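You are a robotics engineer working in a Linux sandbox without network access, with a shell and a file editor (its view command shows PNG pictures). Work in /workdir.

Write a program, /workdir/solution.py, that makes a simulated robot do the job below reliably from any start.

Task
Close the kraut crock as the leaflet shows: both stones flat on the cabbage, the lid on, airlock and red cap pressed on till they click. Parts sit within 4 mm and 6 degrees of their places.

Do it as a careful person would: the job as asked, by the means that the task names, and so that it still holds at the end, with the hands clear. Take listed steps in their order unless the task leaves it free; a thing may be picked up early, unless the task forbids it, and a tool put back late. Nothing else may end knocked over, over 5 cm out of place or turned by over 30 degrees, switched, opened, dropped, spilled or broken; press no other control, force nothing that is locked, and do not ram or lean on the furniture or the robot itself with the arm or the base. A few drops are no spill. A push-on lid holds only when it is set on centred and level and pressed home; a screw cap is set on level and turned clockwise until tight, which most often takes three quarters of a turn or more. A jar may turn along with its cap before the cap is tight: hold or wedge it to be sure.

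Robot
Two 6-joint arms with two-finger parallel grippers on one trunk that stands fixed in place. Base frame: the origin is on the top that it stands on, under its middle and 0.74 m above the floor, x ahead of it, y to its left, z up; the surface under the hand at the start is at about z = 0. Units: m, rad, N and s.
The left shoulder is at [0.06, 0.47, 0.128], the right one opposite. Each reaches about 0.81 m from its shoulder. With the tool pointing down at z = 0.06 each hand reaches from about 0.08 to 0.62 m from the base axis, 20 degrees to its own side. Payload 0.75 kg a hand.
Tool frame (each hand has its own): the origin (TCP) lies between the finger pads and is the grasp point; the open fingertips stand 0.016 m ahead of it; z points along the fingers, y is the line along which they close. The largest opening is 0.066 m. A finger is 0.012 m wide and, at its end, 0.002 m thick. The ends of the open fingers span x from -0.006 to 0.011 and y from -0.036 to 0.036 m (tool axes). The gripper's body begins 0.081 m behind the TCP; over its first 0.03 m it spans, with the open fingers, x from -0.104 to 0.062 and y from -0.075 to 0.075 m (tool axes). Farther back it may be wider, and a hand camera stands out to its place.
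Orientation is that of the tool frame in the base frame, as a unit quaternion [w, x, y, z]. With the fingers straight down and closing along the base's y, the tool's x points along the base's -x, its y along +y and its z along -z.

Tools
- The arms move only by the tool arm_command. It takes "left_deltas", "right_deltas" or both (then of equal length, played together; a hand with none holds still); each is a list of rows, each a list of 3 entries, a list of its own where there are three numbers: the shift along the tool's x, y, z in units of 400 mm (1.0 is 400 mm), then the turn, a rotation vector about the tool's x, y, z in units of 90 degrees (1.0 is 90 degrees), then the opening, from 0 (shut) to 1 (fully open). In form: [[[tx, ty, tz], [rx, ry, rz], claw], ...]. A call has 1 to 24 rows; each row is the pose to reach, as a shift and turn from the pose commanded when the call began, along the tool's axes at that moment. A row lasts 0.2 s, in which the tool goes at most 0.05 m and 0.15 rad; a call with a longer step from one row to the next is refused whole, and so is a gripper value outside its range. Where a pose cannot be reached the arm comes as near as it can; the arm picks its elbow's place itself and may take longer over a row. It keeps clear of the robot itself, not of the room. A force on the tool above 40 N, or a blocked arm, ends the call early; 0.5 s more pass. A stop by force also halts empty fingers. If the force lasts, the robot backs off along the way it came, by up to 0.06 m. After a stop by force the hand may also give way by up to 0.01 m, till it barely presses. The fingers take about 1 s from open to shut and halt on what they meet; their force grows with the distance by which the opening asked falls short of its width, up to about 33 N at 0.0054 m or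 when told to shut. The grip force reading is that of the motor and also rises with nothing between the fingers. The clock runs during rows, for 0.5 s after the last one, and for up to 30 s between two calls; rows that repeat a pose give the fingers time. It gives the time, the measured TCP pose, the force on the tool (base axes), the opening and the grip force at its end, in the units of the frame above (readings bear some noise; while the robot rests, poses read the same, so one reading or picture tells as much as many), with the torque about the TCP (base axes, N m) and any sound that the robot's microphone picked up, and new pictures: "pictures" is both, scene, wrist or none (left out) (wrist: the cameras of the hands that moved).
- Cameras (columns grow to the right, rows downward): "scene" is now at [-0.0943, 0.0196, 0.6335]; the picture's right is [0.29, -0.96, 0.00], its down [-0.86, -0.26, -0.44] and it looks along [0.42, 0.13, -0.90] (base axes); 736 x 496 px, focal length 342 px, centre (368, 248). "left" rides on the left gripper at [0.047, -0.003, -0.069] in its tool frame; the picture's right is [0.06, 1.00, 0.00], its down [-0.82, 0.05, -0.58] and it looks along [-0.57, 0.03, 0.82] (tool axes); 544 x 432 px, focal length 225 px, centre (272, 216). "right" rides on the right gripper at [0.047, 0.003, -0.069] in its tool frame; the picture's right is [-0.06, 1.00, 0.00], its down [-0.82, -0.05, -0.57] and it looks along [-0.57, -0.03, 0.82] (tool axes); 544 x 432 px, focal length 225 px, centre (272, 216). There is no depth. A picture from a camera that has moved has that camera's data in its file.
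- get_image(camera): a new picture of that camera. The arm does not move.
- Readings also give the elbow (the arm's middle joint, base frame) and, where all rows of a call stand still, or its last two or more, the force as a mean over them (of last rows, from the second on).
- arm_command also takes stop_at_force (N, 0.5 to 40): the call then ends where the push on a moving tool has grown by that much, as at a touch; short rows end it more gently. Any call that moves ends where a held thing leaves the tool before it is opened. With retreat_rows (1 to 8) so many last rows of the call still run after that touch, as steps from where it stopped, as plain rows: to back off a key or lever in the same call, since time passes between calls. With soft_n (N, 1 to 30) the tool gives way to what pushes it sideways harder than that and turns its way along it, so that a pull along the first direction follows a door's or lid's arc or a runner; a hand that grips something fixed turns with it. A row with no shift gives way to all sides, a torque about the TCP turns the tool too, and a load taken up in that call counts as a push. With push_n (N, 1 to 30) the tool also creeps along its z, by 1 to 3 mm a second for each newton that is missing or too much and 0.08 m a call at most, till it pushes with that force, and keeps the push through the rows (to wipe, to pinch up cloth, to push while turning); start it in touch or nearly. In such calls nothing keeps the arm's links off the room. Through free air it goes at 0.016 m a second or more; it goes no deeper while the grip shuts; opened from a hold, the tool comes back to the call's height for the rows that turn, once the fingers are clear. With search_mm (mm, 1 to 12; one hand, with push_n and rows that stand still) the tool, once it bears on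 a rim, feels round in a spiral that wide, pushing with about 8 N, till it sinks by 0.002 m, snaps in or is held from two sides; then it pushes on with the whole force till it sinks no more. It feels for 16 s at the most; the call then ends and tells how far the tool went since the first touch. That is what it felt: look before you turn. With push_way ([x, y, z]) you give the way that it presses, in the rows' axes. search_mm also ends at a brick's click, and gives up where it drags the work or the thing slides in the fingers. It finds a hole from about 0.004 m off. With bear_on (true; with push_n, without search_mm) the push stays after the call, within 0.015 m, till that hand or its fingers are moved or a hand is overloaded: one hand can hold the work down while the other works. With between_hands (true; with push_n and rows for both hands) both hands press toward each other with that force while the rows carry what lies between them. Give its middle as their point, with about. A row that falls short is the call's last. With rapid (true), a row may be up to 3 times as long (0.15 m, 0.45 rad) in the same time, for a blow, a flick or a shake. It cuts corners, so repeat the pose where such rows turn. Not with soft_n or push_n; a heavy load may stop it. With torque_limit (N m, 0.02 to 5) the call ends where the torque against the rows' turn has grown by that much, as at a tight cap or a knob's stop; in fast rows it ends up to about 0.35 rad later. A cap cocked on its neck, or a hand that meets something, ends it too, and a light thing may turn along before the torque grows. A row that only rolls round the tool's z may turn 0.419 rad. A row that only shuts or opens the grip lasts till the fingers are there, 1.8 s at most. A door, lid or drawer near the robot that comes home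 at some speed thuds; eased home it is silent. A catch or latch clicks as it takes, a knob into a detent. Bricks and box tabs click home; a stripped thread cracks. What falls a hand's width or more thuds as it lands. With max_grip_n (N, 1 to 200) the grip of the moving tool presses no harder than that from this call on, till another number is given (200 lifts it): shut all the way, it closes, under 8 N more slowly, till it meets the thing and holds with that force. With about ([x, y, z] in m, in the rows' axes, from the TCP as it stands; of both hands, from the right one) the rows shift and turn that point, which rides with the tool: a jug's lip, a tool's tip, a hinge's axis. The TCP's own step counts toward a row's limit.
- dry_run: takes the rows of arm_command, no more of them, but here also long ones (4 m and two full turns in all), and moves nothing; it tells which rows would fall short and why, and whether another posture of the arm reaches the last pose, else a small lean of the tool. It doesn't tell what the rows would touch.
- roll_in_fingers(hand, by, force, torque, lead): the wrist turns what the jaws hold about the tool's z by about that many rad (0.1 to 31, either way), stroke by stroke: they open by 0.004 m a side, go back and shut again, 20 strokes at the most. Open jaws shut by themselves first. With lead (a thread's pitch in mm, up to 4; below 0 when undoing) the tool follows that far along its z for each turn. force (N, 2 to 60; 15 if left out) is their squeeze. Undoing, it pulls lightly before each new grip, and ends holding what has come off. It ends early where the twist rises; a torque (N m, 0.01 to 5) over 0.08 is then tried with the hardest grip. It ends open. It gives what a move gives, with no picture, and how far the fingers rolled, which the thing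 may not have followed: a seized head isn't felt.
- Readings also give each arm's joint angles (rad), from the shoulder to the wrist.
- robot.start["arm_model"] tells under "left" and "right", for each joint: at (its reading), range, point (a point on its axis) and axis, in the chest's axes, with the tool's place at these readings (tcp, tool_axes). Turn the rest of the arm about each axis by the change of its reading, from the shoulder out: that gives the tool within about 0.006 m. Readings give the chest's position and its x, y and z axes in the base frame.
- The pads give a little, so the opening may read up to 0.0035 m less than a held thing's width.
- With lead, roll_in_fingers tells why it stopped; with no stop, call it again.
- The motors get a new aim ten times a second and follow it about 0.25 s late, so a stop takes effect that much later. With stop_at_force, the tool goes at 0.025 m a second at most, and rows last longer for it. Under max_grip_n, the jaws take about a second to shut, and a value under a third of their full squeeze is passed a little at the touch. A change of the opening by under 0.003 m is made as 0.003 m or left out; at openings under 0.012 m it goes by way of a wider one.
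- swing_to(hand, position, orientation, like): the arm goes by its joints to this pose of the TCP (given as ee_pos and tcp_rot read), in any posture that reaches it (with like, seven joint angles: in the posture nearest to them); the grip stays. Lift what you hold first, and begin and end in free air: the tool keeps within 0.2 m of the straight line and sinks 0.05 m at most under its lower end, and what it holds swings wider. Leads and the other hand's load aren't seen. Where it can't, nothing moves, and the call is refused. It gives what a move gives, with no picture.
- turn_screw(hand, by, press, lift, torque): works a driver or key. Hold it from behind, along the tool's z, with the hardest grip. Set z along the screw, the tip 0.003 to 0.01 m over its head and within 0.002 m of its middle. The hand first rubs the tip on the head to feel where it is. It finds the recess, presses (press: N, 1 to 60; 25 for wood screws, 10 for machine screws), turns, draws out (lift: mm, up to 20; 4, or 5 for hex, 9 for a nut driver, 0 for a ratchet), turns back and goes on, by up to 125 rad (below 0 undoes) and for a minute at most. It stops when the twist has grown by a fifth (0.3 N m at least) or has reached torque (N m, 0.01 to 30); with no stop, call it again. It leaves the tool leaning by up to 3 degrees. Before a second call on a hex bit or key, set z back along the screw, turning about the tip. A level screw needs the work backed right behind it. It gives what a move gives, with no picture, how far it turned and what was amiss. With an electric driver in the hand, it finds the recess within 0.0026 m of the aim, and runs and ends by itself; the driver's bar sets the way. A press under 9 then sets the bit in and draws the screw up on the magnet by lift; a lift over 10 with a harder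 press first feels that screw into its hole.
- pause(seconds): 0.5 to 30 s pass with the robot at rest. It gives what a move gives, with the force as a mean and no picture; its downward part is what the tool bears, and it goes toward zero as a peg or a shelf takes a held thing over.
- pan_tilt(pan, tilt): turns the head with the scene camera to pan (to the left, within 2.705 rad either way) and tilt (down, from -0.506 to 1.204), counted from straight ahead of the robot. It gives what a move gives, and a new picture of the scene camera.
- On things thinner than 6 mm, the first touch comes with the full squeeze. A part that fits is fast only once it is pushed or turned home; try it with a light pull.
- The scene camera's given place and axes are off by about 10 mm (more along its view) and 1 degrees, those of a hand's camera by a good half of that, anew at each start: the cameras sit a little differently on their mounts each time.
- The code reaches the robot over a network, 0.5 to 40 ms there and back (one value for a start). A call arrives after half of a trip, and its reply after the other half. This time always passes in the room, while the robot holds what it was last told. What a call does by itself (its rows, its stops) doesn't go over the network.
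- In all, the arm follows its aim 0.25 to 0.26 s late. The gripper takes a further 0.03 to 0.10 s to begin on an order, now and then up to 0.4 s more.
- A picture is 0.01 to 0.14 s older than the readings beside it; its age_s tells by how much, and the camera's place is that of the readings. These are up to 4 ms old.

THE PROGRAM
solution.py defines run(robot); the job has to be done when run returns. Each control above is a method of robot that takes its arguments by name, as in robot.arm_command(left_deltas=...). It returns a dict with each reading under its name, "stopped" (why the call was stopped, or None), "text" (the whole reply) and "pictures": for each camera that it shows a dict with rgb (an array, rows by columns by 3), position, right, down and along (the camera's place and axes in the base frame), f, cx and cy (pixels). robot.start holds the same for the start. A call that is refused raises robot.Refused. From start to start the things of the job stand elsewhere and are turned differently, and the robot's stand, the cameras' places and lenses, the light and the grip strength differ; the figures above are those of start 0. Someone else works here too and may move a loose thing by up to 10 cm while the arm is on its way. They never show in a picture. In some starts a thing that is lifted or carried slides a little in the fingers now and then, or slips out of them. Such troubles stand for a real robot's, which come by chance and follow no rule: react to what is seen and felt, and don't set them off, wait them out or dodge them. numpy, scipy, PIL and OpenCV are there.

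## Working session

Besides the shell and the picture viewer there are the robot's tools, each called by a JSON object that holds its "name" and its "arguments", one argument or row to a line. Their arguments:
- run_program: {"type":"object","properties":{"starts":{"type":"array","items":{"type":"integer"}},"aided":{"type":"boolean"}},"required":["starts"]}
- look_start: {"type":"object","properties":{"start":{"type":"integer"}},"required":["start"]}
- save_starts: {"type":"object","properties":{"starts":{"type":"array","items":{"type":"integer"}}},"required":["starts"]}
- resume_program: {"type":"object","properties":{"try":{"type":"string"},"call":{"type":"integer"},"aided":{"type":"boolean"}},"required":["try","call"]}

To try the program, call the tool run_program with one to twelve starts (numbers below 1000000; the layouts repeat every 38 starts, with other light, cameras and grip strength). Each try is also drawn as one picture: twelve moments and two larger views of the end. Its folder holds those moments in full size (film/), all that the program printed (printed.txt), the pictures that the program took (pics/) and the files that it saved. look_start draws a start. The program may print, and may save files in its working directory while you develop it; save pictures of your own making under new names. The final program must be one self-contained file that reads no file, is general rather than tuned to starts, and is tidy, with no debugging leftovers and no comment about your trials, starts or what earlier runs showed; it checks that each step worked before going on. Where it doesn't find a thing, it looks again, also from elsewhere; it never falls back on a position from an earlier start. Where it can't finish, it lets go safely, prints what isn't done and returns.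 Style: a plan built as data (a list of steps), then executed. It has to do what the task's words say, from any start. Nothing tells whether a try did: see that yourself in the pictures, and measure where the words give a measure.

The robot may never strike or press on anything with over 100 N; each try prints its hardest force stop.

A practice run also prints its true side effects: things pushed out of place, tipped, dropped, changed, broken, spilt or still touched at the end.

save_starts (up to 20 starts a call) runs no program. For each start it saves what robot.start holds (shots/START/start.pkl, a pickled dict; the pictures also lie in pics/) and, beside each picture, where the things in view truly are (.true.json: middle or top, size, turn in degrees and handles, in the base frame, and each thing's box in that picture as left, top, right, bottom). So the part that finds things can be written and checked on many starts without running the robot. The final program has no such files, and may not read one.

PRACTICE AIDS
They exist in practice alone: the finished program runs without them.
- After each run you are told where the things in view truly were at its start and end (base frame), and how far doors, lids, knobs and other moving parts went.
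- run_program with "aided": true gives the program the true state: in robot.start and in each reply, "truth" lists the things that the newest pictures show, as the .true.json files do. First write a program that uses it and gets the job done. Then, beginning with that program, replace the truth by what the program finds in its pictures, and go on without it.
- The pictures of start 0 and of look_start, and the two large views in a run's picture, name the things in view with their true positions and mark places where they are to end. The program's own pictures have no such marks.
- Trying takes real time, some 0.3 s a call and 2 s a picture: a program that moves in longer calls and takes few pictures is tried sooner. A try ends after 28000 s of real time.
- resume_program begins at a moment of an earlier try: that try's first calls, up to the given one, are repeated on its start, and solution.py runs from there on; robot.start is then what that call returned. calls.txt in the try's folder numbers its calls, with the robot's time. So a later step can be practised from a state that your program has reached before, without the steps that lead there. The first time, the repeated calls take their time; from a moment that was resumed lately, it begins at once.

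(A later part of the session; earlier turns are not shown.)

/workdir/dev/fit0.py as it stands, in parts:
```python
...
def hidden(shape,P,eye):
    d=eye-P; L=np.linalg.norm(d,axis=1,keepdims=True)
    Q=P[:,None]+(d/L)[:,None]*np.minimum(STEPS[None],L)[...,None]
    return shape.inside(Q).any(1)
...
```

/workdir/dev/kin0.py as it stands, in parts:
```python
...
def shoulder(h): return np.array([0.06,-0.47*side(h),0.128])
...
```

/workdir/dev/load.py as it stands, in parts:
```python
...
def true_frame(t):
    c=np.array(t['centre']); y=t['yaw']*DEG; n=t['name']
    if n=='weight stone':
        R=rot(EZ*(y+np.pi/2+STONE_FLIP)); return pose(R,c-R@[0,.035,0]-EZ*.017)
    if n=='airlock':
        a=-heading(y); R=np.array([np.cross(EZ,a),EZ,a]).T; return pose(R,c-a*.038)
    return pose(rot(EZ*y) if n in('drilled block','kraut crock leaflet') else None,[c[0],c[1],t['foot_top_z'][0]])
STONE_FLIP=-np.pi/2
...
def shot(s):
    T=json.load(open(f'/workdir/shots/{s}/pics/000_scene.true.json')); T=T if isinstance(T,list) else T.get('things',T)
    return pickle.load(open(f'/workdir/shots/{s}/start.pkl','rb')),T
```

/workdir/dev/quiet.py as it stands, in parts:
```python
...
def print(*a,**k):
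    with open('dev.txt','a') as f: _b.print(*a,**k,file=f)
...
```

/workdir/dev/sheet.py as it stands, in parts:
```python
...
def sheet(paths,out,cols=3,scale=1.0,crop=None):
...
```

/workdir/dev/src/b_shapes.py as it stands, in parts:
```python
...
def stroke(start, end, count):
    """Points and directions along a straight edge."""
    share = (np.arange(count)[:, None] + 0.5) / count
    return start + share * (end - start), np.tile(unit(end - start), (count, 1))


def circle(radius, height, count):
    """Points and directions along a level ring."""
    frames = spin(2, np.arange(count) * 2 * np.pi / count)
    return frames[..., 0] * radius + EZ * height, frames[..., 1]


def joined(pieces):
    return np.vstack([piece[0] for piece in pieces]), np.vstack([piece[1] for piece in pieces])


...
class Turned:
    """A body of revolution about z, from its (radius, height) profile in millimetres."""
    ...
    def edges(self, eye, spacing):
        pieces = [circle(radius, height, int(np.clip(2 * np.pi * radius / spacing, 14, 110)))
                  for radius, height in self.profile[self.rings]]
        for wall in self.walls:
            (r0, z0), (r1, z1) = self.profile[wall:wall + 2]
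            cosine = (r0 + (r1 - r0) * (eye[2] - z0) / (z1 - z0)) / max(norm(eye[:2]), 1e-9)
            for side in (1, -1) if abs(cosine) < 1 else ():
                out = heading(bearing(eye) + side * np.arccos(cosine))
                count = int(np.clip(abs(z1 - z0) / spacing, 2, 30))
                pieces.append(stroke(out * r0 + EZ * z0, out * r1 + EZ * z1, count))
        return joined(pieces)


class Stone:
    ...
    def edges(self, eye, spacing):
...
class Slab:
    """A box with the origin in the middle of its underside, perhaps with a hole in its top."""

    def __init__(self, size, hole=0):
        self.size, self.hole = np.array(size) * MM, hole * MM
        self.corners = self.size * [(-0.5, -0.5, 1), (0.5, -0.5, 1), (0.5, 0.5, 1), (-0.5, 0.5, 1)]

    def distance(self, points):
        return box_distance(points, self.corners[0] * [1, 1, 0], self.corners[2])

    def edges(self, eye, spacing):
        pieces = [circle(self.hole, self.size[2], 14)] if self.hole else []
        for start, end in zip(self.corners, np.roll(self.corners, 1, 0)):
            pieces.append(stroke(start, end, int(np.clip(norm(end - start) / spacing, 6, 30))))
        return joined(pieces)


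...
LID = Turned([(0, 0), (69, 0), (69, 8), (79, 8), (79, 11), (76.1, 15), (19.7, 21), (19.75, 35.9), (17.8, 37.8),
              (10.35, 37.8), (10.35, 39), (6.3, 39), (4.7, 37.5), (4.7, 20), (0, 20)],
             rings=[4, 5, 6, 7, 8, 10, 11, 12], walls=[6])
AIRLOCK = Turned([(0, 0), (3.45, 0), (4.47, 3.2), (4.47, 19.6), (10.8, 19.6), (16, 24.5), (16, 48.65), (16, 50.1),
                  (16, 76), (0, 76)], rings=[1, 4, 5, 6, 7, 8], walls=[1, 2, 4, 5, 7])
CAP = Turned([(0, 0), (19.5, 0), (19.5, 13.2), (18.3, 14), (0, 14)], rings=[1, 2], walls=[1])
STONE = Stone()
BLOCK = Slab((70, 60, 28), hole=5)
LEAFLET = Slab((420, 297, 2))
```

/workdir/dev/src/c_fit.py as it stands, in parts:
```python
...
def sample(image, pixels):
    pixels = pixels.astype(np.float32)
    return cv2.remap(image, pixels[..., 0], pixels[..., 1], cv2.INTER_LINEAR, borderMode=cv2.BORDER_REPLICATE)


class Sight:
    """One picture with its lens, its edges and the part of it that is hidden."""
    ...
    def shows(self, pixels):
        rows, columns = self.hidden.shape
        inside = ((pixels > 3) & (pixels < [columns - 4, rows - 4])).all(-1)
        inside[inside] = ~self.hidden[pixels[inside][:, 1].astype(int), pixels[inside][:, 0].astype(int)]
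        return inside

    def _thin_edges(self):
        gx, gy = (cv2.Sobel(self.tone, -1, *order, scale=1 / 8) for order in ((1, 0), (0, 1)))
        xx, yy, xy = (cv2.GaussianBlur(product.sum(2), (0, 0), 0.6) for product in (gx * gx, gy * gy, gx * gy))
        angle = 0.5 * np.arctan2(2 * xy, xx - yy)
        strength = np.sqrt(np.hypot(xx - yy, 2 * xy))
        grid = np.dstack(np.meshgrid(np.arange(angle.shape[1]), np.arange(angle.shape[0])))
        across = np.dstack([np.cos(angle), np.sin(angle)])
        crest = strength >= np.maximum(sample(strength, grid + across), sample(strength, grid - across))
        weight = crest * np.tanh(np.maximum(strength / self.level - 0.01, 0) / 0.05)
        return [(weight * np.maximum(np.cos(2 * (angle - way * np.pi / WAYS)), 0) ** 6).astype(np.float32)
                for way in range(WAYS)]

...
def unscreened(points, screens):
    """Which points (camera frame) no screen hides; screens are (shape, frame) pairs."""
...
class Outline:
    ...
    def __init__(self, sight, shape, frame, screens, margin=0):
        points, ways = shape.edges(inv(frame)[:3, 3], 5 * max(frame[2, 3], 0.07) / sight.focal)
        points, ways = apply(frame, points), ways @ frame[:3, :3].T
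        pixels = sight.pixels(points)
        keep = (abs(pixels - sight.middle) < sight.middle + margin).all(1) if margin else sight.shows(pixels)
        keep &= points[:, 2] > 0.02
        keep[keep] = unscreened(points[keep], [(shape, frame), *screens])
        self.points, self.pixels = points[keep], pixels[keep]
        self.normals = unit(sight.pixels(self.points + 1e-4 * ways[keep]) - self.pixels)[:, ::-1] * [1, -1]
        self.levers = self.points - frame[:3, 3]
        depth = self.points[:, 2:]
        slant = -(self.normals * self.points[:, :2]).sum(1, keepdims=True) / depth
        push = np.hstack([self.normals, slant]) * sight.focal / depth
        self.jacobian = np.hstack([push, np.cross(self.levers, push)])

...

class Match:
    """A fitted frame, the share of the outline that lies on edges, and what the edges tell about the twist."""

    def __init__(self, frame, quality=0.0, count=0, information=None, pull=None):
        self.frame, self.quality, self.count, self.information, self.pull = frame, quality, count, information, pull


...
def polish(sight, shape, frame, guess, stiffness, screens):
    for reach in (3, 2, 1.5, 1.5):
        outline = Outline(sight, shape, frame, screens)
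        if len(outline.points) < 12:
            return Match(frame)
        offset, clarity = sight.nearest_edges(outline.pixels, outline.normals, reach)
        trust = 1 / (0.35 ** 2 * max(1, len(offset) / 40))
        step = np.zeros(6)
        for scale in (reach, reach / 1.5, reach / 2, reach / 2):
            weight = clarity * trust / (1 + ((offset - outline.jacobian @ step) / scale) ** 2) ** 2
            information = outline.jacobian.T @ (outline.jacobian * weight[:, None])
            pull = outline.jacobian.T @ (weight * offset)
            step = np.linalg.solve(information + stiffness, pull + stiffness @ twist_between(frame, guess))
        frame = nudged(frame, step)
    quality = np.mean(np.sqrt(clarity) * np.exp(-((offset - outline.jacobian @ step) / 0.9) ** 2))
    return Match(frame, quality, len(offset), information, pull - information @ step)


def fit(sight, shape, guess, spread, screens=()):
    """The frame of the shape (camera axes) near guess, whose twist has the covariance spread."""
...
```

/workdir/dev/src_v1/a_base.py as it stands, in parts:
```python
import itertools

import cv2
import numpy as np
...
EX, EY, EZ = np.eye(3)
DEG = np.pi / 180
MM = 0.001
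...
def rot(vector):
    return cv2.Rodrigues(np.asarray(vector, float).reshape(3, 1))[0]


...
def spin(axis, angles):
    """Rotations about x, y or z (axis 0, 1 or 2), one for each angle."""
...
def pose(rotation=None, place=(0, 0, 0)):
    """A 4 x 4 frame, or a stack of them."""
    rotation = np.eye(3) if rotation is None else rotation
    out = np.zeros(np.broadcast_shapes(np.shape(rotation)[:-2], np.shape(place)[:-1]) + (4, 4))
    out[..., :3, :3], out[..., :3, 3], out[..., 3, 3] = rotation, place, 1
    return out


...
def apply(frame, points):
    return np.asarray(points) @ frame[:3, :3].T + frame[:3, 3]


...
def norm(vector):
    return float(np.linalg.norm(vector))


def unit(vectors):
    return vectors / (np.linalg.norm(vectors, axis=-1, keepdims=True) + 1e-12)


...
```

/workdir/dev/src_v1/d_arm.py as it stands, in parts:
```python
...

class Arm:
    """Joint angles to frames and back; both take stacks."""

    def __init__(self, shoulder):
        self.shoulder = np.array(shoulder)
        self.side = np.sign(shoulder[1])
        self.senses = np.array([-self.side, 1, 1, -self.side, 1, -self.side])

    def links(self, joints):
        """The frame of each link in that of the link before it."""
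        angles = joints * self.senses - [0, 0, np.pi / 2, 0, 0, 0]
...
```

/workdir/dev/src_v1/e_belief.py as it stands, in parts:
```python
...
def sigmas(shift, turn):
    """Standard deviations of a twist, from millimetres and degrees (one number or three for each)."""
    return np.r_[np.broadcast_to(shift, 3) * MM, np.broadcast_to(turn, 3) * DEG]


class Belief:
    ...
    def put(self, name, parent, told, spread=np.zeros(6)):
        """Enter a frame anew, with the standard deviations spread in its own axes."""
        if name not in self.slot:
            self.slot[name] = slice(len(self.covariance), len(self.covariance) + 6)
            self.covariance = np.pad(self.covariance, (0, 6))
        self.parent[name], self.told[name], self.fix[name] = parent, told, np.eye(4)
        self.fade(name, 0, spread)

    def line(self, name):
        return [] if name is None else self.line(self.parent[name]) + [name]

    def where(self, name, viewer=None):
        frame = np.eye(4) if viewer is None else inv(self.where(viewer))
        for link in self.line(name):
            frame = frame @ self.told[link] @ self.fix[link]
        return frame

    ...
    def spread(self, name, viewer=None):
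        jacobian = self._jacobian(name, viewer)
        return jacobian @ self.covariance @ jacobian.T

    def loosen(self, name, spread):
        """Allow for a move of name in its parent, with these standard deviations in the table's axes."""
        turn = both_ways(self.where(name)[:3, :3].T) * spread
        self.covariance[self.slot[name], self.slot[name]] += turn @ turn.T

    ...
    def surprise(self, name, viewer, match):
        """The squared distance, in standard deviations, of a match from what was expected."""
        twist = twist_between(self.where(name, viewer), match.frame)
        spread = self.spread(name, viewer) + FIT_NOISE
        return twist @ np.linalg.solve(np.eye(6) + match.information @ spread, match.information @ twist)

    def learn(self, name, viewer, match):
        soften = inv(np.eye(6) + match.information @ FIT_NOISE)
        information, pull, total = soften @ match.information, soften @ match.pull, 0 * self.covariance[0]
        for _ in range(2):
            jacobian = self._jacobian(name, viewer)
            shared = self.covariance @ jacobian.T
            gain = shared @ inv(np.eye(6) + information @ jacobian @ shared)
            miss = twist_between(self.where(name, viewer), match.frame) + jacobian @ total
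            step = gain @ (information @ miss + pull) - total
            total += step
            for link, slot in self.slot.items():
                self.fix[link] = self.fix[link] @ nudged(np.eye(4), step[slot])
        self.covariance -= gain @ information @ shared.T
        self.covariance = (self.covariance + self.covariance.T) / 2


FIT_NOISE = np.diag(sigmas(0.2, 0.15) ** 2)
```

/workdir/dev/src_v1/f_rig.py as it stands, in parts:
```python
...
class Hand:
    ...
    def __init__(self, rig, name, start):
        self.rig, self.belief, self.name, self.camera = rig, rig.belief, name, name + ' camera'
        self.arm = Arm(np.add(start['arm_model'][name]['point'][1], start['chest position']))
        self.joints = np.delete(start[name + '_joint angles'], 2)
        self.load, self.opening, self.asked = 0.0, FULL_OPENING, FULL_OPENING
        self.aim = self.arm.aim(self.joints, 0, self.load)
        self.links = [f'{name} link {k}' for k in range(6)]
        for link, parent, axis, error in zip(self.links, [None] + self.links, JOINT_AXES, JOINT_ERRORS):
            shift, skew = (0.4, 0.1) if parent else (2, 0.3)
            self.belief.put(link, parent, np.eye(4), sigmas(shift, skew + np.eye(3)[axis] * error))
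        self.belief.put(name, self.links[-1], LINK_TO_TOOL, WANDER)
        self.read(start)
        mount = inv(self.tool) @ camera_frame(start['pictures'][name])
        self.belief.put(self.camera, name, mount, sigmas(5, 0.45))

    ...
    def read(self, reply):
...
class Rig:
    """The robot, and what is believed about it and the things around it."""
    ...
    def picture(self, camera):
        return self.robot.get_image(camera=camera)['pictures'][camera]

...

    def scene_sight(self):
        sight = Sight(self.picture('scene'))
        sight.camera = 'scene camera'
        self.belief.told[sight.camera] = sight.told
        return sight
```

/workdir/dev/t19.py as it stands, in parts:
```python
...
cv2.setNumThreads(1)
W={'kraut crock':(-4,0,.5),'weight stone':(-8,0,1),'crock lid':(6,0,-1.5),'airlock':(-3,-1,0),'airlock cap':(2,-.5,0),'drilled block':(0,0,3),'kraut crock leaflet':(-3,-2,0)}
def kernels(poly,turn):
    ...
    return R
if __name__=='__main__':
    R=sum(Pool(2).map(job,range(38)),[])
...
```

View /tmp/s.png

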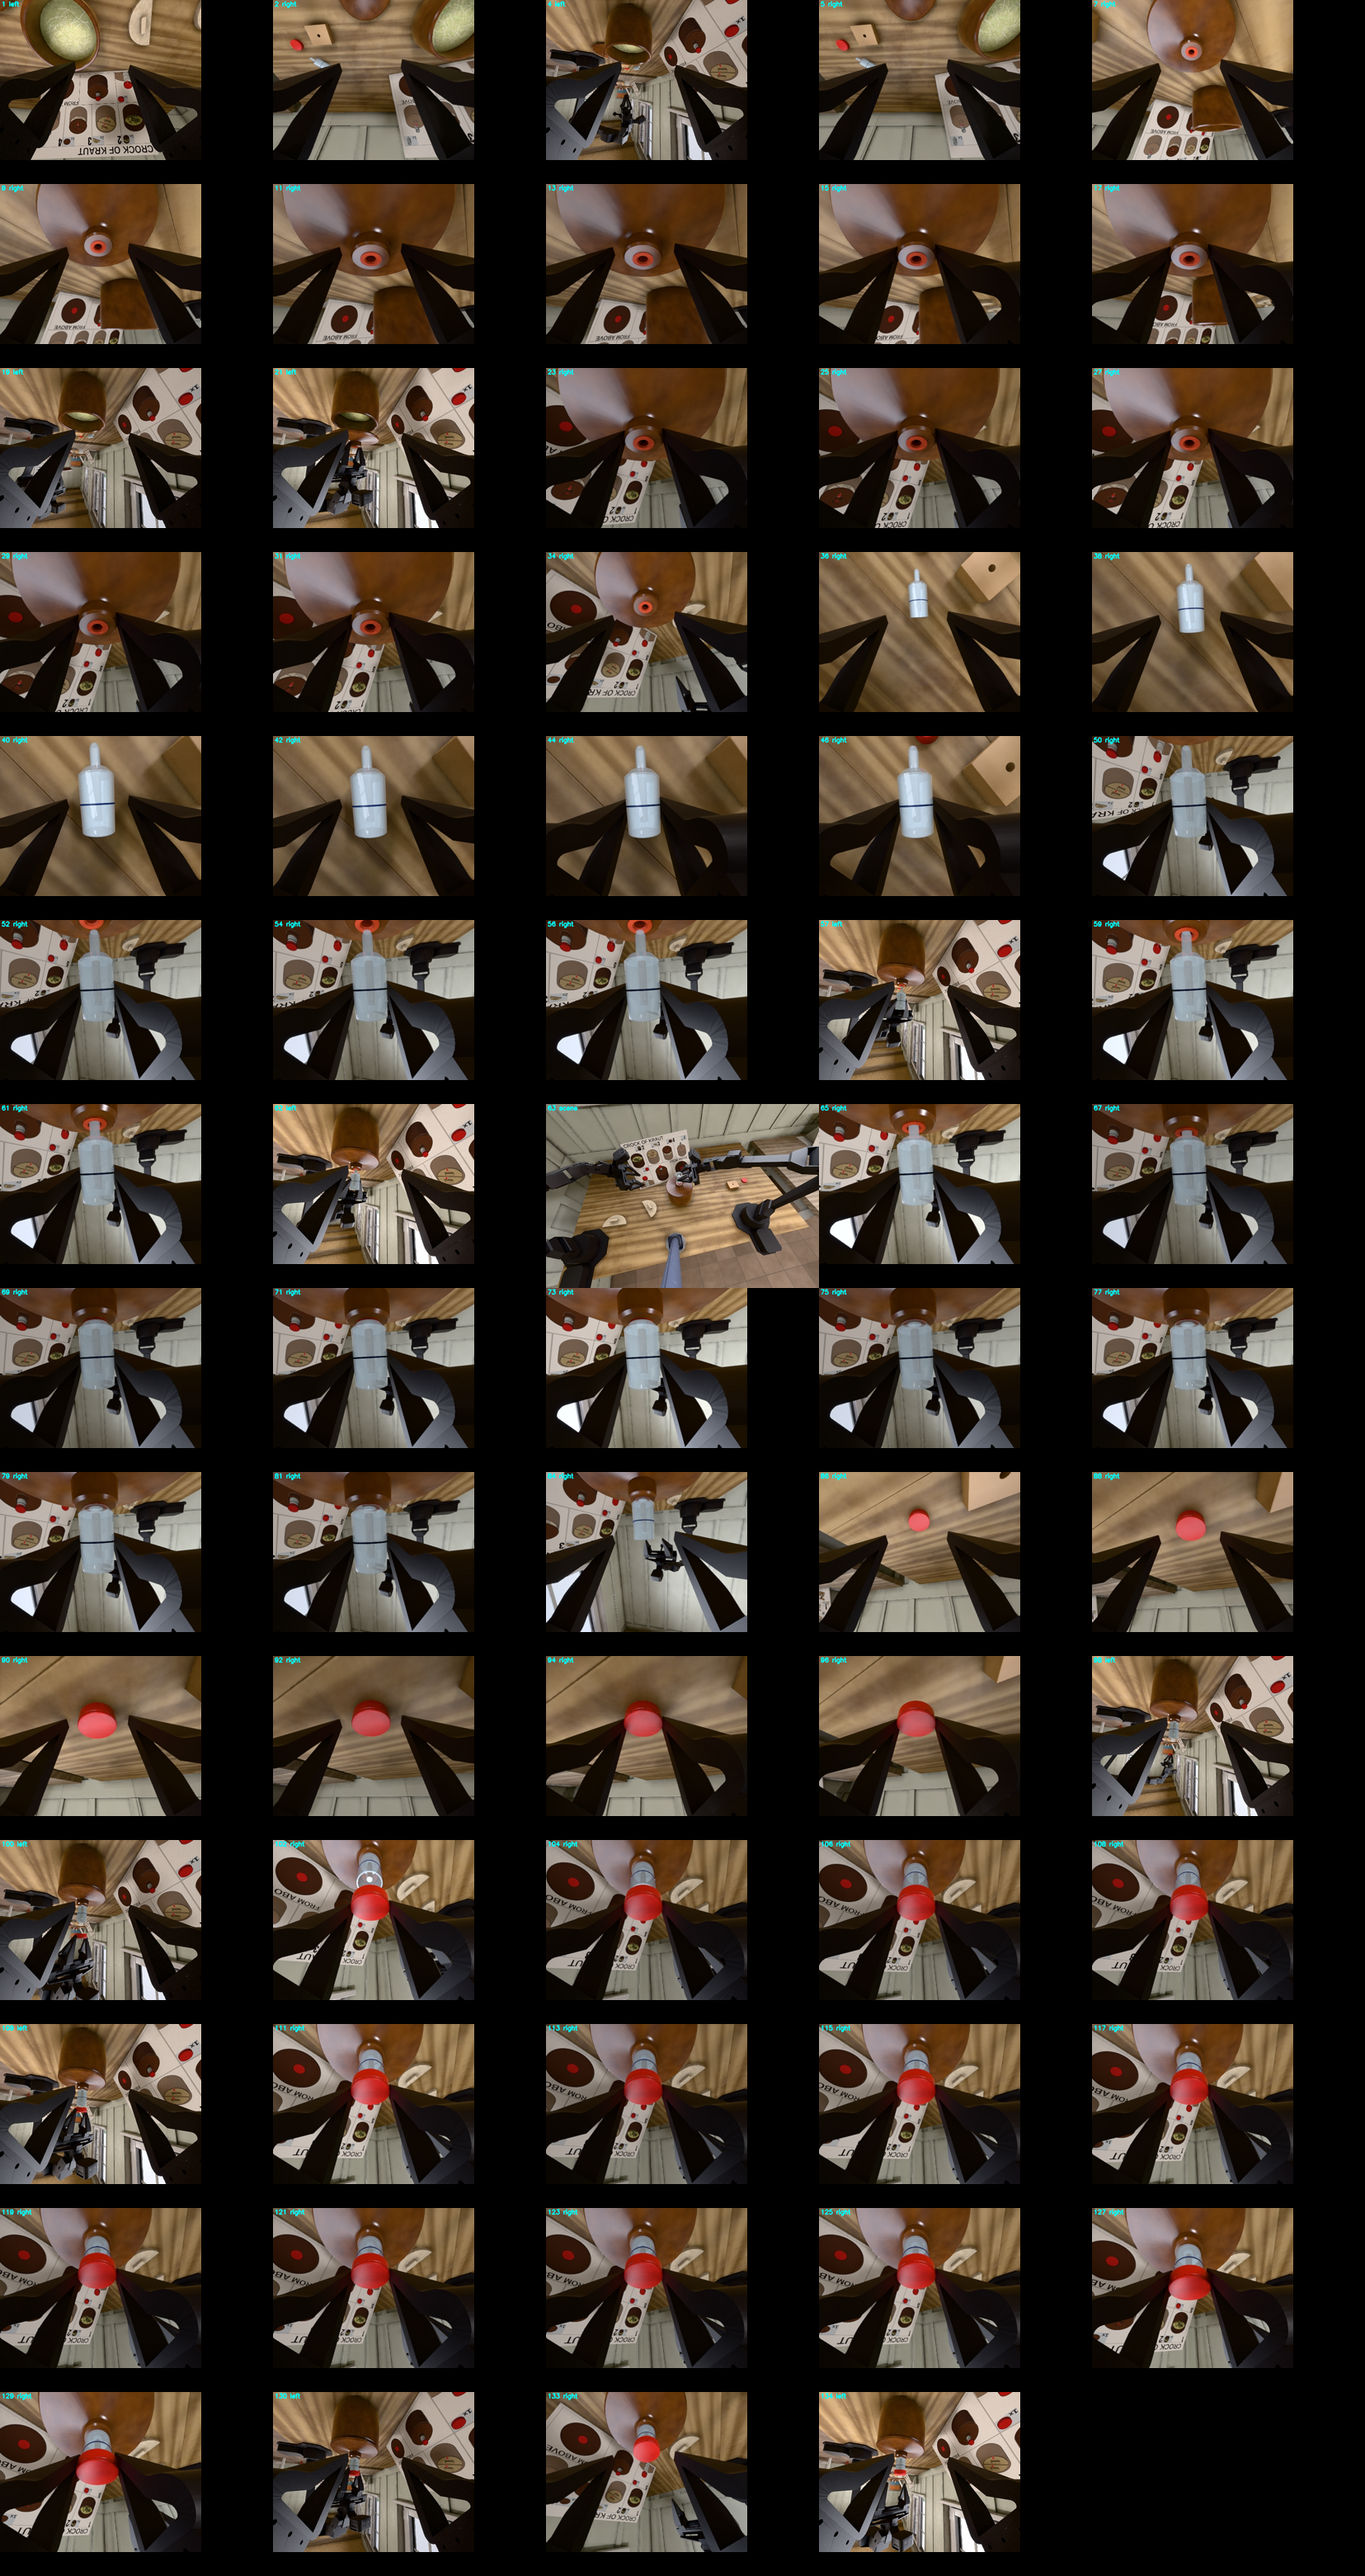

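```bash
cd /workdir/dev; cat >> src/d_arm.py <<'E'

    def balls(self, joints, opening):
        """The middles of the balls that stand for the hand and the arm; BALL_RADII holds their radii."""
        frames = self.frames(joints)
        finger = FINGER_BALLS[:, :3] + EY * opening / 2
        groups = ((6, finger), (6, finger * [1, -1, 1]), (6, PALM_BALLS), (2, FOREARM_BALLS), (1, UPPER_ARM_BALLS))
        return np.concatenate([apply(frames[link], balls[:, :3]) for link, balls in groups], axis=-2)
E
python - <<'E'
s=open('src/d_arm.py').read()
s=s.replace('''

class Arm:''','''
# Balls (x, y, z, radius) that cover the robot.
FINGER_BALLS = MM * np.array([(3, 0, 11, 5), (2, 1, -2, 9), (0, 4, -18, 13), (-2, 8, -40, 19), (-3, 11, -62, 20)])
PALM_BALLS = MM * np.array([(x, y, -98, 19) for x in (-18, 8) for y in (-58, -29, 0, 29, 58)]
                           + [(54, 0, -71, 13), (-80, 0, -120, 28), (-50, 0, -120, 28), (0, 0, -130, 35),
                              (0, 0, -165, 35), (0, 0, -200, 45)])
FOREARM_BALLS = MM * np.array([(x, 0, 0, 42) for x in (250, 200, 150, 100, 50)] + [(0, 0, 0, 55)])
UPPER_ARM_BALLS = MM * np.array([(0, 0, z, 35) for z in (50, 100, 150, 200, 250)] + [(0, 0, 300, 50)])
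BALL_RADII = np.vstack([FINGER_BALLS, FINGER_BALLS, PALM_BALLS, FOREARM_BALLS, UPPER_ARM_BALLS])[:, 3]
MAST_BALLS = MM * np.array([(-0.3 * z, 0, z, 28) for z in range(50, 470, 30)] + [(0, 0, 0, 50)])


class Arm:''')
open('src/d_arm.py','w').write(s)
s=open('src/a_base.py').read()
s=s.replace("return np.asarray(points) @ frame[:3, :3].T + frame[:3, 3]","""place = frame[:3, 3] if frame.ndim == 2 else frame[..., None, :3, 3]
    return np.asarray(points) @ np.swapaxes(frame[..., :3, :3], -1, -2) + place""")
s=s.replace("import itertools\n","import itertools\nfrom typing import NamedTuple\n")
open('src/a_base.py','w').write(s)
s=open('src/b_shapes.py').read()
s=s.replace('''

CROCK = ''','''

def hull(shape):
    """Points round the outside of a shape, down to its underside."""
    points = shape.edges(EZ, 0.03)[0]
    return np.vstack([points, points * [1, 1, 0]])


CROCK = ''')
s+='''ARM_FOOT = Turned([(0, 0), (112, 0), (112, 12), (80, 12), (80, 90), (55, 160), (0, 160)], rings=[2, 4, 5], walls=[])
'''
open('src/b_shapes.py','w').write(s)
s=open('src/c_fit.py').read()
s=s.replace('''    def _thin_edges(self):''','''    def silhouettes(self, clouds):
        """The part of the picture that lies within any of these clouds of points (camera frame)."""
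        mask = np.zeros(self.hidden.shape, np.uint8)
        for points in clouds:
            corners = self.pixels(points[points[:, 2] > 0.02]).round().astype(np.int32)
            if len(corners):
                cv2.fillConvexPoly(mask, cv2.convexHull(corners), 1)
        return mask > 0

    def _thin_edges(self):''')
open('src/c_fit.py','w').write(s)
s=open('src/f_rig.py').read()
i=s.index("    def scene_sight(self):")
s=s[:i]+'''    def scene_sight(self, picture=None):
        sight = Sight(picture or self.picture('scene'))
        sight.camera = 'scene camera'
        self.belief.told[sight.camera] = sight.told
        view = self.belief.where(None, sight.camera)
        balls = [ball for hand in self.hands for ball in zip(hand.arm.balls(hand.joints, hand.opening), BALL_RADII)]
        rings = [apply(view, middle) + circle(radius, 0, 12)[0]
                 for middle, radius in balls + list(zip(MAST_BALLS[:, :3], MAST_BALLS[:, 3]))]
        feet = [apply(view @ hand.arm.foot, hull(ARM_FOOT)) for hand in self.hands]
        sight.hidden = sight.silhouettes(rings + feet)
        return sight
'''
open('src/f_rig.py','w').write(s)
s=open('src/d_arm.py').read()
s=s.replace("        self.side = np.sign(shoulder[1])\n","        self.foot = pose(None, self.shoulder * [1, 1, 0])\n        self.side = np.sign(shoulder[1])\n")
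open('src/d_arm.py','w').write(s)
E
cat > src/g_kinds.py <<'E'


# ---------------------------------------------------------------- the things on the table

DOWN = np.diag([-1.0, 1.0, -1.0])
PAD_TO_TOOL = pose(None, np.array([-2.5, 0, -9]) * MM)


class Looks(NamedTuple):
    """How a thing is told from the table, seen from above."""
    lines: list  # corners in millimetres, anticlockwise round what has more of the tint
    level: float  # the height of these lines
    tint: tuple  # weights of red over green, green over blue, and brightness
    yaws: range = range(1)  # the turns that look different, in degrees


class Handling(NamedTuple):
    """How a thing is held."""
    grips: np.ndarray  # frames of the tool in that of the thing
    awkward: np.ndarray  # a cost for each grip
    width: float  # the opening that a good grip reads
    gape: float  # the opening before the grip
    let_go: float  # the opening after it
    weight: float


class Kind(NamedTuple):
    shape: object
    looks: Looks
    rest: np.ndarray = np.eye(4)  # how it lies on its spot of the table
    handling: Handling = None


def arc(radius, start=0, end=360):
    return spin(2, np.linspace(start, end, 33) * DEG)[:, :2, 0] * radius


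def grips_from_above(point, turns, pitches):
    """The fingertips at this point (mm), for each turn about the vertical and each lean of the hand."""
    turn, pitch = np.array(list(itertools.product(turns, pitches))).T * DEG
    return pose(spin(2, turn) @ spin(1, -pitch) @ DOWN, np.multiply(point, MM)) @ PAD_TO_TOOL, 3 * pitch ** 2


def grips_from_beside(point, turns, pitches):
    """The tool across the thing's z with its camera toward the foot, for each turn and each downward lean."""
    turn, pitch = np.array(list(itertools.product(turns, pitches))).T * DEG
    frames = pose(spin(2, turn) @ np.array([-EZ, EX, -EY]).T @ spin(1, pitch), np.multiply(point, MM))
    return frames @ pose(None, np.array([-2, 0, -4]) * MM), 6 * turn ** 2 + 4 * (pitch - 25 * DEG) ** 2


WEIGHT_STONE = Kind(
    STONE, Looks([[*arc(67.7, 2, 178), (67.7, 2)]], 14 * MM, (-8, 0, 1), range(0, 360, 10)),
    handling=Handling(*grips_from_above((0, 30, 25), (0, 180), range(-30, 31, 10)), 13.7 * MM, 36 * MM, 22 * MM, 2.7))
KINDS = {
    'crock': Kind(CROCK, Looks([arc(79), arc(71, 360, 0)], 124 * MM, (-2, -2, 1))),
    'leaflet': Kind(
        LEAFLET, Looks([[(-210, 50), (-210, 0), (210, 0), (210, 50)]], 0, (-3, -2, 0), range(-130, -49, 4)),
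        rest=pose(spin(0, 63 * DEG)) @ pose(None, EY * LEAFLET.size[1] / 2)),
    'lid': Kind(
        LID, Looks([arc(79)], 12 * MM, (6, 0, -1.5)),
        handling=Handling(*grips_from_above((0, 0, 31), range(0, 360, 20), range(-20, 41, 10)),
                          39.6 * MM, 60 * MM, 60 * MM, 4)),
    'stone 1': WEIGHT_STONE,
    'stone 2': WEIGHT_STONE,
    'cap': Kind(
        CAP, Looks([arc(20)], 10 * MM, (2, -0.5, 0)),
        handling=Handling(*grips_from_above((0, 0, 10.5), range(0, 360, 20), range(-10, 41, 10)),
                          37.4 * MM, 56 * MM, 60 * MM, 0.05)),
    'airlock': Kind(
        AIRLOCK, Looks([[(-38, -5), (-16, -5), (-16, -17), (39, -17), (39, 17), (-16, 17), (-16, 5), (-38, 5),
                         (-38, -5)]], 16 * MM, (-3, -1, 0), range(0, 360, 15)),
        rest=pose(np.array([EY, EZ, EX]).T, np.array([-38, 0, 16]) * MM),
        handling=Handling(*grips_from_beside((0, 0, 52), range(-20, 21, 10), range(5, 36, 10)),
                          30.4 * MM, 50 * MM, 60 * MM, 0.2)),
    'block': Kind(BLOCK, Looks([[(-35, -30), (35, -30), (35, 30), (-35, 30), (-35, -30)]], 28 * MM, (0, 0, 3),
                               range(0, 180, 10))),
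}


# ---------------------------------------------------------------- finding a thing anywhere on the table

MAP_CELL = 3 * MM
MAP = np.stack(np.meshgrid(np.arange(-0.2, 0.76, MAP_CELL), np.arange(-0.75, 0.75, MAP_CELL), 0), -1)[:, :, 0]


def stencil(lines, yaw):
    """A small map of the lines' inward directions."""
    lines = [np.pad(line, ((0, 0), (0, 1))) * MM @ spin(2, yaw).T for line in lines]
    points, ways = joined([stroke(a, b, int(norm(b - a) / MM) + 1) for line in lines for a, b in zip(line, line[1:])])
    cells = np.round(points / MAP_CELL).astype(int)
    half = abs(cells).max()
    out = np.zeros((2 * half + 1, 2 * half + 1, 2), np.float32)
    np.add.at(out, (cells[:, 1] + half, cells[:, 0] + half), np.cross(EZ, ways)[:, :2] / len(points))
    return cv2.split(out)


def likely_spots(sight, view, looks, taken, count=4):
    """(score, frame) of the spots where the picture, laid on the table, best shows these lines."""
    pixels = sight.pixels(apply(view, MAP + EZ * looks.level))
    red, green, blue = cv2.split(np.log(sample(sight.smooth, pixels) + 8))
    tint = np.dstack([red - green, green - blue, (red + green + blue) / 3]) @ np.float32(looks.tint)
    slopes = [cv2.Sobel(cv2.GaussianBlur(tint, (0, 0), 0.8), -1, *order, scale=1 / 8) for order in ((1, 0), (0, 1))]
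    weight = sight.shows(pixels) * (1 - sample(np.float32(taken), pixels)) / np.hypot(np.hypot(*slopes), 0.1)
    scores = np.array([sum(cv2.filter2D(slope * weight, -1, part, borderType=cv2.BORDER_CONSTANT)
                           for slope, part in zip(slopes, stencil(looks.lines, yaw * DEG))) for yaw in looks.yaws])
    best = scores.max(0)
    for _ in range(count):
        row, column = np.unravel_index(best.argmax(), best.shape)
        yield best[row, column], pose(spin(2, looks.yaws[scores[:, row, column].argmax()] * DEG), MAP[row, column])
        cv2.circle(best, (int(column), int(row)), 8, 0, -1)
E
cat > t21.py <<'E'
from load import *
from multiprocessing import Pool
cv2.setNumThreads(1)
TRUE={'crock':'kraut crock','lid':'crock lid','airlock':'airlock','cap':'airlock cap','stone 1':'weight stone','stone 2':'weight stone','block':'drilled block','leaflet':'kraut crock leaflet'}
CEN={'crock':(0,0,.0625),'lid':(0,0,.0195),'airlock':(0,0,.038),'cap':(0,0,.007),'stone 1':(0,.035,.017),'stone 2':(0,.035,.017),'block':(0,0,.014),'leaflet':(0,.0132,-.026)}
class Fake:
    def __init__(s,r): s.start=r
def job(s):
    r,T=shot(s); rig=Rig(Fake(r)); si=rig.scene_sight(r['pictures']['scene']); b=rig.belief; known=[]; R=[]
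    def cand(n):
        k=KINDS[n]; view=b.where(None,si.camera); scr=[(KINDS[o].shape,b.where(o,si.camera)) for o in known]; out=[]
        taken=si.silhouettes([apply(f,hull(sh)) for sh,f in scr])
        for sc,F in likely_spots(si,view,k.looks,taken):
            g=view@F@k.rest; ray=np.r_[unit(g[:3,3])*.015,0,0,0]; yaw=np.r_[0,0,0,view[:3,2]*8*DEG*(len(k.looks.yaws)>1)]
            m=fit(si,k.shape,g,np.diag(sigmas(4,1.5)**2)+np.outer(ray,ray)+np.outer(yaw,yaw),scr); out.append((sc+m.quality,sc,m,F@k.rest))
        return sorted(out,key=lambda o:-o[0])[0]
    for n in KINDS:
        t0=time.time(); _,sc,m,F=cand(n); dt=time.time()-t0
        d=min([norm((apply(F,CEN[n])-t['centre'])[:2]) for t in T if t['name']==TRUE[n]]+[9])
        if m.count and (d<.05 or d==9 and m.quality>.6): b.put(n,None,F); b.loosen(n,sigmas((60,60,0),(0,0,30*(len(KINDS[n].looks.yaws)>1)))); sur=b.surprise(n,si.camera,m); b.learn(n,si.camera,m); known.append(n)
        else: sur=0
        R.append([n,s,sc,m.quality,m.count,d,sur,dt])
    for r_ in R:
        _,sc,m,F=cand(r_[0]); r_+=[sc,m.quality,m.count]
    return R
if __name__=='__main__':
    R=sum(Pool(2).map(job,range(38)),[]); pickle.dump(R,open('/tmp/R.pkl','wb')); np.set_printoptions(precision=2)
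    for n in KINDS:
        A=np.array([r[1:] for r in R if r[0]==n]); ok=A[:,4]<.05; print(n,'wrong',A[~ok][:,:5].round(2).tolist()); B=A[ok]
        print('   score',np.percentile(B[:,1],[0,10,50]),'q',np.percentile(B[:,2],[0,10,50]),'sum',np.sort(B[:,1]+B[:,2])[:3],'n',np.percentile(B[:,3],[0,50]),'sur',np.percentile(B[:,5],[50,90,100]),'t',B[:,6].mean().round(2))
        print('   false score',np.percentile(A[:,7],[50,90,100]),'q',np.percentile(A[:,8],[50,90,100]),'sum',np.sort(A[:,7]+A[:,8])[-4:])
E
export OMP_NUM_THREADS=1; time python t21.py
```

```text
crock wrong [[31.0, 0.29, 0.38, 248.0, 0.41]]
   score [0.21 0.35 0.56] q [0.63 0.68 0.72] sum [0.96 1.03 1.04] n [172. 211.] sur [0.89 1.94 3.23] t 0.31
   false score [0.22 0.27 0.3 ] q [0.35 0.79 0.88] sum [1.03 1.03 1.06 1.1 ]
leaflet wrong [[3.0, 0.55, 0.58, 55.0, 0.43], [4.0, 0.44, 0.88, 23.0, 0.45], [7.0, 0.7, 0.34, 82.0, 0.27], [11.0, 0.63, 0.59, 64.0, 0.54], [12.0, 0.59, 0.56, 56.0, 0.27], [17.0, 0.59, 0.81, 65.0, 0.15], [18.0, 0.63, 0.56, 69.0, 0.11], [19.0, 0.84, 0.88, 106.0, 9.0], [27.0, 0.58, 0.71, 42.0, 0.47], [30.0, 0.7, 0.34, 99.0, 0.24], [31.0, 0.71, 0.44, 86.0, 9.0], [32.0, 0.63, 0.64, 50.0, 0.42], [34.0, 0.45, 0.8, 49.0, 0.5], [35.0, 0.5, 0.53, 65.0, 0.56]]
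   score [0.4  0.45 0.76] q [0.76 0.82 0.91] sum [1.3  1.33 1.35] n [20. 67.] sur [ 35.    67.97 123.58] t 0.49
   false score [0.6  0.76 0.88] q [0.77 0.94 0.98] sum [1.71 1.72 1.78 1.78]
lid wrong [[13.0, 0.39, 0.89, 18.0, 0.23]]
   score [0.46 0.5  0.59] q [0.33 0.67 0.77] sum [0.79 1.19 1.25] n [139. 163.] sur [ 7.   18.61 49.58] t 0.22
   false score [0.43 0.5  0.56] q [0.77 0.83 0.96] sum [1.27 1.28 1.29 1.35]
stone 1 wrong []
   score [0.92 0.94 0.95] q [0.78 0.82 0.87] sum [1.71 1.76 1.76] n [53.  61.5] sur [ 2.26 12.73 24.88] t 0.77
   false score [0.61 0.68 0.71] q [0.52 0.65 0.94] sum [1.26 1.3  1.38 1.46]
stone 2 wrong []
   score [0.54 0.9  0.94] q [0.7  0.75 0.81] sum [1.44 1.58 1.62] n [36. 62.] sur [ 3.05 10.65 16.97] t 0.78
   false score [0.61 0.68 0.71] q [0.52 0.65 0.94] sum [1.26 1.3  1.38 1.46]
cap wrong [[30.0, 0.95, 0.88, 25.0, 0.63]]
   score [0.79 0.9  0.96] q [0.83 0.91 0.96] sum [1.72 1.8  1.81] n [25. 25.] sur [ 5.99 12.45 16.32] t 0.12
   false score [0.44 0.93 0.96] q [0.57 0.98 0.99] sum [1.76 1.8  1.8  1.83]
airlock wrong []
   score [0.67 0.69 0.76] q [0.65 0.7  0.76] sum [1.38 1.38 1.39] n [54. 70.] sur [11.14 23.84 31.42] t 0.58
   false score [0.51 0.59 0.67] q [0.61 0.71 0.79] sum [1.27 1.27 1.28 1.3 ]
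block wrong [[1.0, 0.87, 0.89, 38.0, 9.0]]
   score [0.75 0.82 0.92] q [0.87 0.89 0.92] sum [1.66 1.68 1.7 ] n [38. 38.] sur [1.37 3.86 7.2 ] t 0.4
   false score [0.67 0.72 0.77] q [0.56 0.62 0.67] sum [1.34 1.34 1.35 1.42]
real	2m36.237s
user	4m54.340s
sys	0m1.163s
```

```bash
cd /workdir/dev; cat > t22.py <<'E'
from t21 import *
ims=[]
for s in (0,13,26,22):
    r,T=shot(s); rig=Rig(Fake(r)); si=rig.scene_sight(r['pictures']['scene']); b=rig.belief; k=0
    for t in T:
        n={'kraut crock':'crock','drilled block':'block','weight stone':'stone 1'}.get(t['name'])
        if n:
            b.put(n,None,true_frame(t),sigmas(.5,.5)); m=fit(si,KINDS[n].shape,b.where(n,si.camera),b.spread(n,si.camera)*2+np.diag(sigmas(2,1)**2)); b.learn(n,si.camera,m)
    t=[t for t in T if 'leaf' in t['name']][0]
    F=b.where(None,si.camera)@true_frame(t)@pose(rot(EX*63*DEG),[0,-.0965,0])
    X,Y=np.meshgrid(np.arange(-250,250)*MM,np.arange(320,-30,-1)*MM); im=sample(si.rgb,si.pixels(apply(F,np.dstack([X,Y,0*X])))).copy()
    for x in range(-200,201,50):
        for y in range(0,301,50): cv2.circle(im,(x+250,320-y),1,(0,255,255),-1)
    ims.append(im)
sheet(ims,'/tmp/s.png',2,1)
E
python t22.py
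```

```text
(no output)
```

View /tmp/s.png

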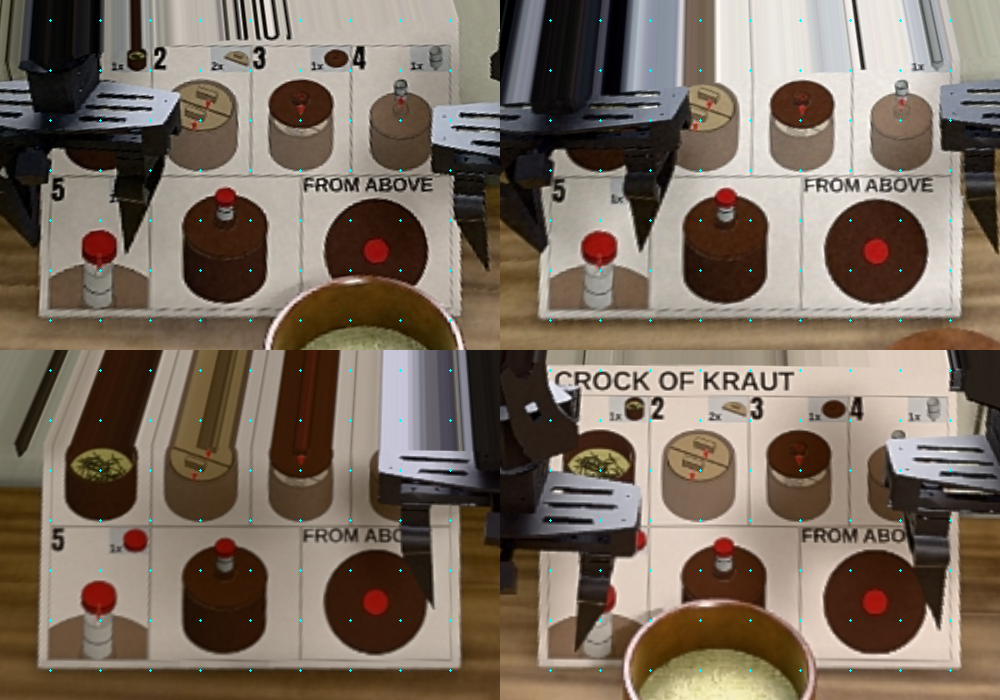

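```bash
cd /workdir/dev; cat > ed.py <<'E'
def sub(f,*pairs):
    s=open('/workdir/dev/'+f).read()
    for a,b in zip(pairs[::2],pairs[1::2]):
        assert s.count(a)==1,(f,s.count(a),a)
        s=s.replace(a,b)
    open('/workdir/dev/'+f,'w').write(s)
E
python - <<'E'
from ed import sub
sub('src/b_shapes.py','perhaps with a hole in its top."""','and rings (x, y, radius) on its top."""',
'''size, hole=0):
        self.size, self.hole = np.array(size) * MM, hole * MM''','''size, rings):
        self.size, self.rings = np.array(size) * MM, np.array(rings) * MM''',
'''        pieces = [circle(self.hole, self.size[2], 14)] if self.hole else []
''','''        pieces = [circle(radius, (x, y, self.size[2]), spacing) for x, y, radius in self.rings]
''',
'''def circle(radius, height, count):
    """Points and directions along a level ring."""
''','''def circle(radius, middle, spacing):
    """Points and directions along a level ring."""
    count = int(np.clip(2 * np.pi * radius / spacing, 14, 110))
''','frames[..., 0] * radius + EZ * height','frames[..., 0] * radius + middle',
'''[circle(radius, height, int(np.clip(2 * np.pi * radius / spacing, 14, 110)))
                  for radius''','''[circle(radius, EZ * height, spacing) for radius''',
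'hole=5)','rings=[(0, 0, 5)])','Slab((420, 297, 2))','Slab((420, 300, 2), rings=[(126, -83.5, 52), (126, -83.5, 12.5)])')
sub('src/f_rig.py','apply(view, middle) + circle(radius, 0, 12)[0]','circle(radius, apply(view, middle), radius)[0]')
sub('src/c_fit.py','''        keep = (abs(pixels - sight.middle) < sight.middle + margin).all(1) if margin else sight.shows(pixels)
        keep &= points[:, 2] > 0.02
        keep[keep] = unscreened(points[keep], [(shape, frame), *screens])
        self.points, self.pixels = points[keep], pixels[keep]
''','''        facing = unscreened(points, [(shape, frame)])
        keep = (abs(pixels - sight.middle) < sight.middle + margin).all(1) if margin else sight.shows(pixels)
        keep &= facing & (points[:, 2] > 0.02)
        keep[keep] = unscreened(points[keep], screens)
        self.points, self.pixels, self.share = points[keep], pixels[keep], keep.sum() / max(facing.sum(), 1)
''','''class Match:
    """A fitted frame, the share of the outline that lies on edges, and what the edges tell about the twist."""

    def __init__(self, frame, quality=0.0, count=0, information=None, pull=None):
        self.frame, self.quality, self.count, self.information, self.pull = frame, quality, count, information, pull
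''','''class Match(NamedTuple):
    frame: np.ndarray
    share: float = 0.0  # how much of the outline is in view
    quality: float = 0.0  # how much of that lies on edges
    information: np.ndarray = None  # what the edges tell about a twist of the frame
    pull: np.ndarray = None
    bias: np.ndarray = None  # the covariance of the error that blur and shading add
''','''    return Match(frame, quality, len(offset), information, pull - information @ step)
''','''    pixel, size = frame[2, 3] / sight.focal, norm(outline.points.std(0))
    ray = np.r_[frame[:3, 3] * 0.25 * pixel / size, 0, 0, 0]
    bias = np.diag(np.repeat([0.1 * MM + 0.25 * pixel, 0.1 * DEG + 0.3 * pixel / size], 3) ** 2) + np.outer(ray, ray)
    return Match(frame, outline.share, quality, information, pull - information @ step, bias)
''')
sub('src/e_belief.py','+ FIT_NOISE','+ match.bias','@ FIT_NOISE','@ match.bias','''

FIT_NOISE = np.diag(sigmas(0.2, 0.15) ** 2)
''','')
sub('src/g_kinds.py','''in degrees
''','''in degrees
    glossy: bool = False  # either side of a line may have more of the tint
''',"Looks([arc(79), arc(71, 360, 0)], 124 * MM, (-2, -2, 1))","Looks([arc(79), arc(71)], 124 * MM, (4, 3, 1), glossy=True)",
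"Looks([arc(79)], 12 * MM, (6, 0, -1.5))","Looks([arc(79)], 12 * MM, (5, 3, 1), glossy=True)",
'''Looks([[(-210, 50), (-210, 0), (210, 0), (210, 50)]], 0, (-3, -2, 0), range(-130, -49, 4)),
        rest=pose(spin(0, 63 * DEG)) @ pose(None, EY * LEAFLET.size[1] / 2))''','''Looks([[(-218, 40), (-210, 0), (210, 0), (218, 40)], [(-230, 0), (-330, 0)], [(330, 0), (230, 0)]],
                       2 * MM, (-3, -2, 0), range(-130, -49, 2)),
        rest=pose(spin(0, 63 * DEG)) @ pose(None, np.array([0, 152.5, -2]) * MM))''',
'''def stencil(lines, yaw):
    """A small map of the lines' inward directions."""
''','''def stencil(lines, yaw, power):
    """A small map of the lines' inward directions, as complex numbers raised to this power."""
''','''    out = np.zeros((2 * half + 1, 2 * half + 1, 2), np.float32)
    np.add.at(out, (cells[:, 1] + half, cells[:, 0] + half), np.cross(EZ, ways)[:, :2] / len(points))
    return cv2.split(out)
''','''    out = np.zeros((2 * half + 1, 2 * half + 1), np.complex64)
    np.add.at(out, (cells[:, 1] + half, cells[:, 0] + half), (1j * ways[:, 0] - ways[:, 1]) ** power / len(points))
    return out
''')
s=open('src/g_kinds.py').read(); i=s.index("    tint = np.dstack([red - green")
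s=s[:i]+'''    tints = np.dstack([red - green, green - blue, (red + green + blue) / 3]) * np.float32(looks.tint)
    along_y, along_x = np.gradient(cv2.GaussianBlur(tints, (0, 0), 0.9), axis=(0, 1))
    power = 2 if looks.glossy else 1
    slope = ((along_x + 1j * along_y) ** power).sum(2)
    slope *= sight.shows(pixels) * (1 - sample(np.float32(taken), pixels)) / np.hypot(abs(slope), 0.1 ** power)
    scores = []
    for yaw in looks.yaws:
        pattern = stencil(looks.lines, yaw * DEG, power)
        scores.append(sum(cv2.filter2D(part(slope), -1, part(pattern), borderType=cv2.BORDER_CONSTANT)
                          for part in (np.real, np.imag)))
    best, turn = np.max(scores, 0), np.argmax(scores, 0)
    for _ in range(count):
        row, column = np.unravel_index(best.argmax(), best.shape)
        yield best[row, column], pose(spin(2, looks.yaws[turn[row, column]] * DEG), MAP[row, column])
        cv2.circle(best, (int(column), int(row)), max(8, len(pattern) // 10), 0, -1)
'''
open('src/g_kinds.py','w').write(s)
sub('t21.py','np.diag(sigmas(4,1.5)**2)',"np.diag(sigmas(2+50*abs(hull(k.shape)[:,0]).max(),1.5)**2)",'out.append((sc+m.quality,','out.append((sc+m.quality*min(1,m.share/.5),',"if m.count and","if m.share and",'m.quality,m.count,d','m.quality*min(1,m.share/.5),m.share,d','[sc,m.quality,m.count]','[sc,m.quality*min(1,m.share/.5),m.share]')
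E
export OMP_NUM_THREADS=1; time python t21.py
```

```text
crock wrong []
   score [0.75 0.83 0.89] q [0.63 0.68 0.72] sum [1.46 1.47 1.5 ] n [0.95 1.  ] sur [0.74 1.83 3.39] t 0.37
   false score [0.38 0.44 0.48] q [0.38 0.46 0.73] sum [0.85 0.85 0.85 0.99]
leaflet wrong [[7.0, 0.53, 0.37, 0.72, 0.27], [12.0, 0.51, 0.93, 0.63, 0.06], [19.0, 0.78, 0.88, 1.0, 9.0], [31.0, 0.48, 0.36, 0.68, 9.0], [32.0, 0.55, 0.53, 0.58, 0.41], [34.0, 0.31, 0.71, 0.5, 0.11], [35.0, 0.4, 0.44, 0.74, 0.36]]
   score [0.39 0.41 0.63] q [0.64 0.77 0.88] sum [1.09 1.12 1.22] n [0.35 0.65] sur [ 3.16  8.62 18.81] t 0.96
   false score [0.5  0.62 0.68] q [0.86 0.92 0.94] sum [1.51 1.53 1.54 1.62]
lid wrong []
   score [0.72 0.86 0.92] q [0.61 0.68 0.77] sum [1.51 1.54 1.54] n [0.87 1.  ] sur [1.07 2.46 6.07] t 0.26
   false score [0.43 0.47 0.49] q [0.76 0.8  0.81] sum [1.26 1.27 1.27 1.29]
stone 1 wrong []
   score [0.92 0.93 0.95] q [0.78 0.81 0.87] sum [1.72 1.75 1.75] n [1. 1.] sur [0.77 1.57 5.79] t 0.78
   false score [0.6  0.67 0.84] q [0.56 0.68 0.94] sum [1.31 1.31 1.37 1.46]
stone 2 wrong []
   score [0.54 0.91 0.94] q [0.7  0.75 0.82] sum [1.45 1.58 1.62] n [0.64 1.  ] sur [0.48 1.55 2.76] t 0.78
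   false score [0.6  0.67 0.84] q [0.56 0.68 0.94] sum [1.31 1.31 1.37 1.46]
cap wrong []
   score [0.77 0.88 0.95] q [0.81 0.9  0.95] sum [1.67 1.78 1.79] n [0.84 1.  ] sur [0.47 0.87 1.83] t 0.13
   false score [0.41 0.92 0.96] q [0.47 0.97 0.99] sum [1.68 1.76 1.8  1.81]
airlock wrong []
   score [0.66 0.68 0.75] q [0.65 0.7  0.76] sum [1.38 1.38 1.38] n [1. 1.] sur [1.37 3.28 4.1 ] t 0.55
   false score [0.49 0.57 0.65] q [0.59 0.69 0.71] sum [1.25 1.27 1.27 1.29]
block wrong [[1.0, 0.87, 0.89, 1.0, 9.0]]
   score [0.8  0.84 0.92] q [0.87 0.89 0.92] sum [1.68 1.69 1.72] n [1. 1.] sur [0.09 0.29 0.38] t 0.4
   false score [0.67 0.72 0.77] q [0.57 0.62 0.67] sum [1.33 1.33 1.34 1.42]
real	2m55.906s
user	5m31.043s
sys	0m1.289s
```

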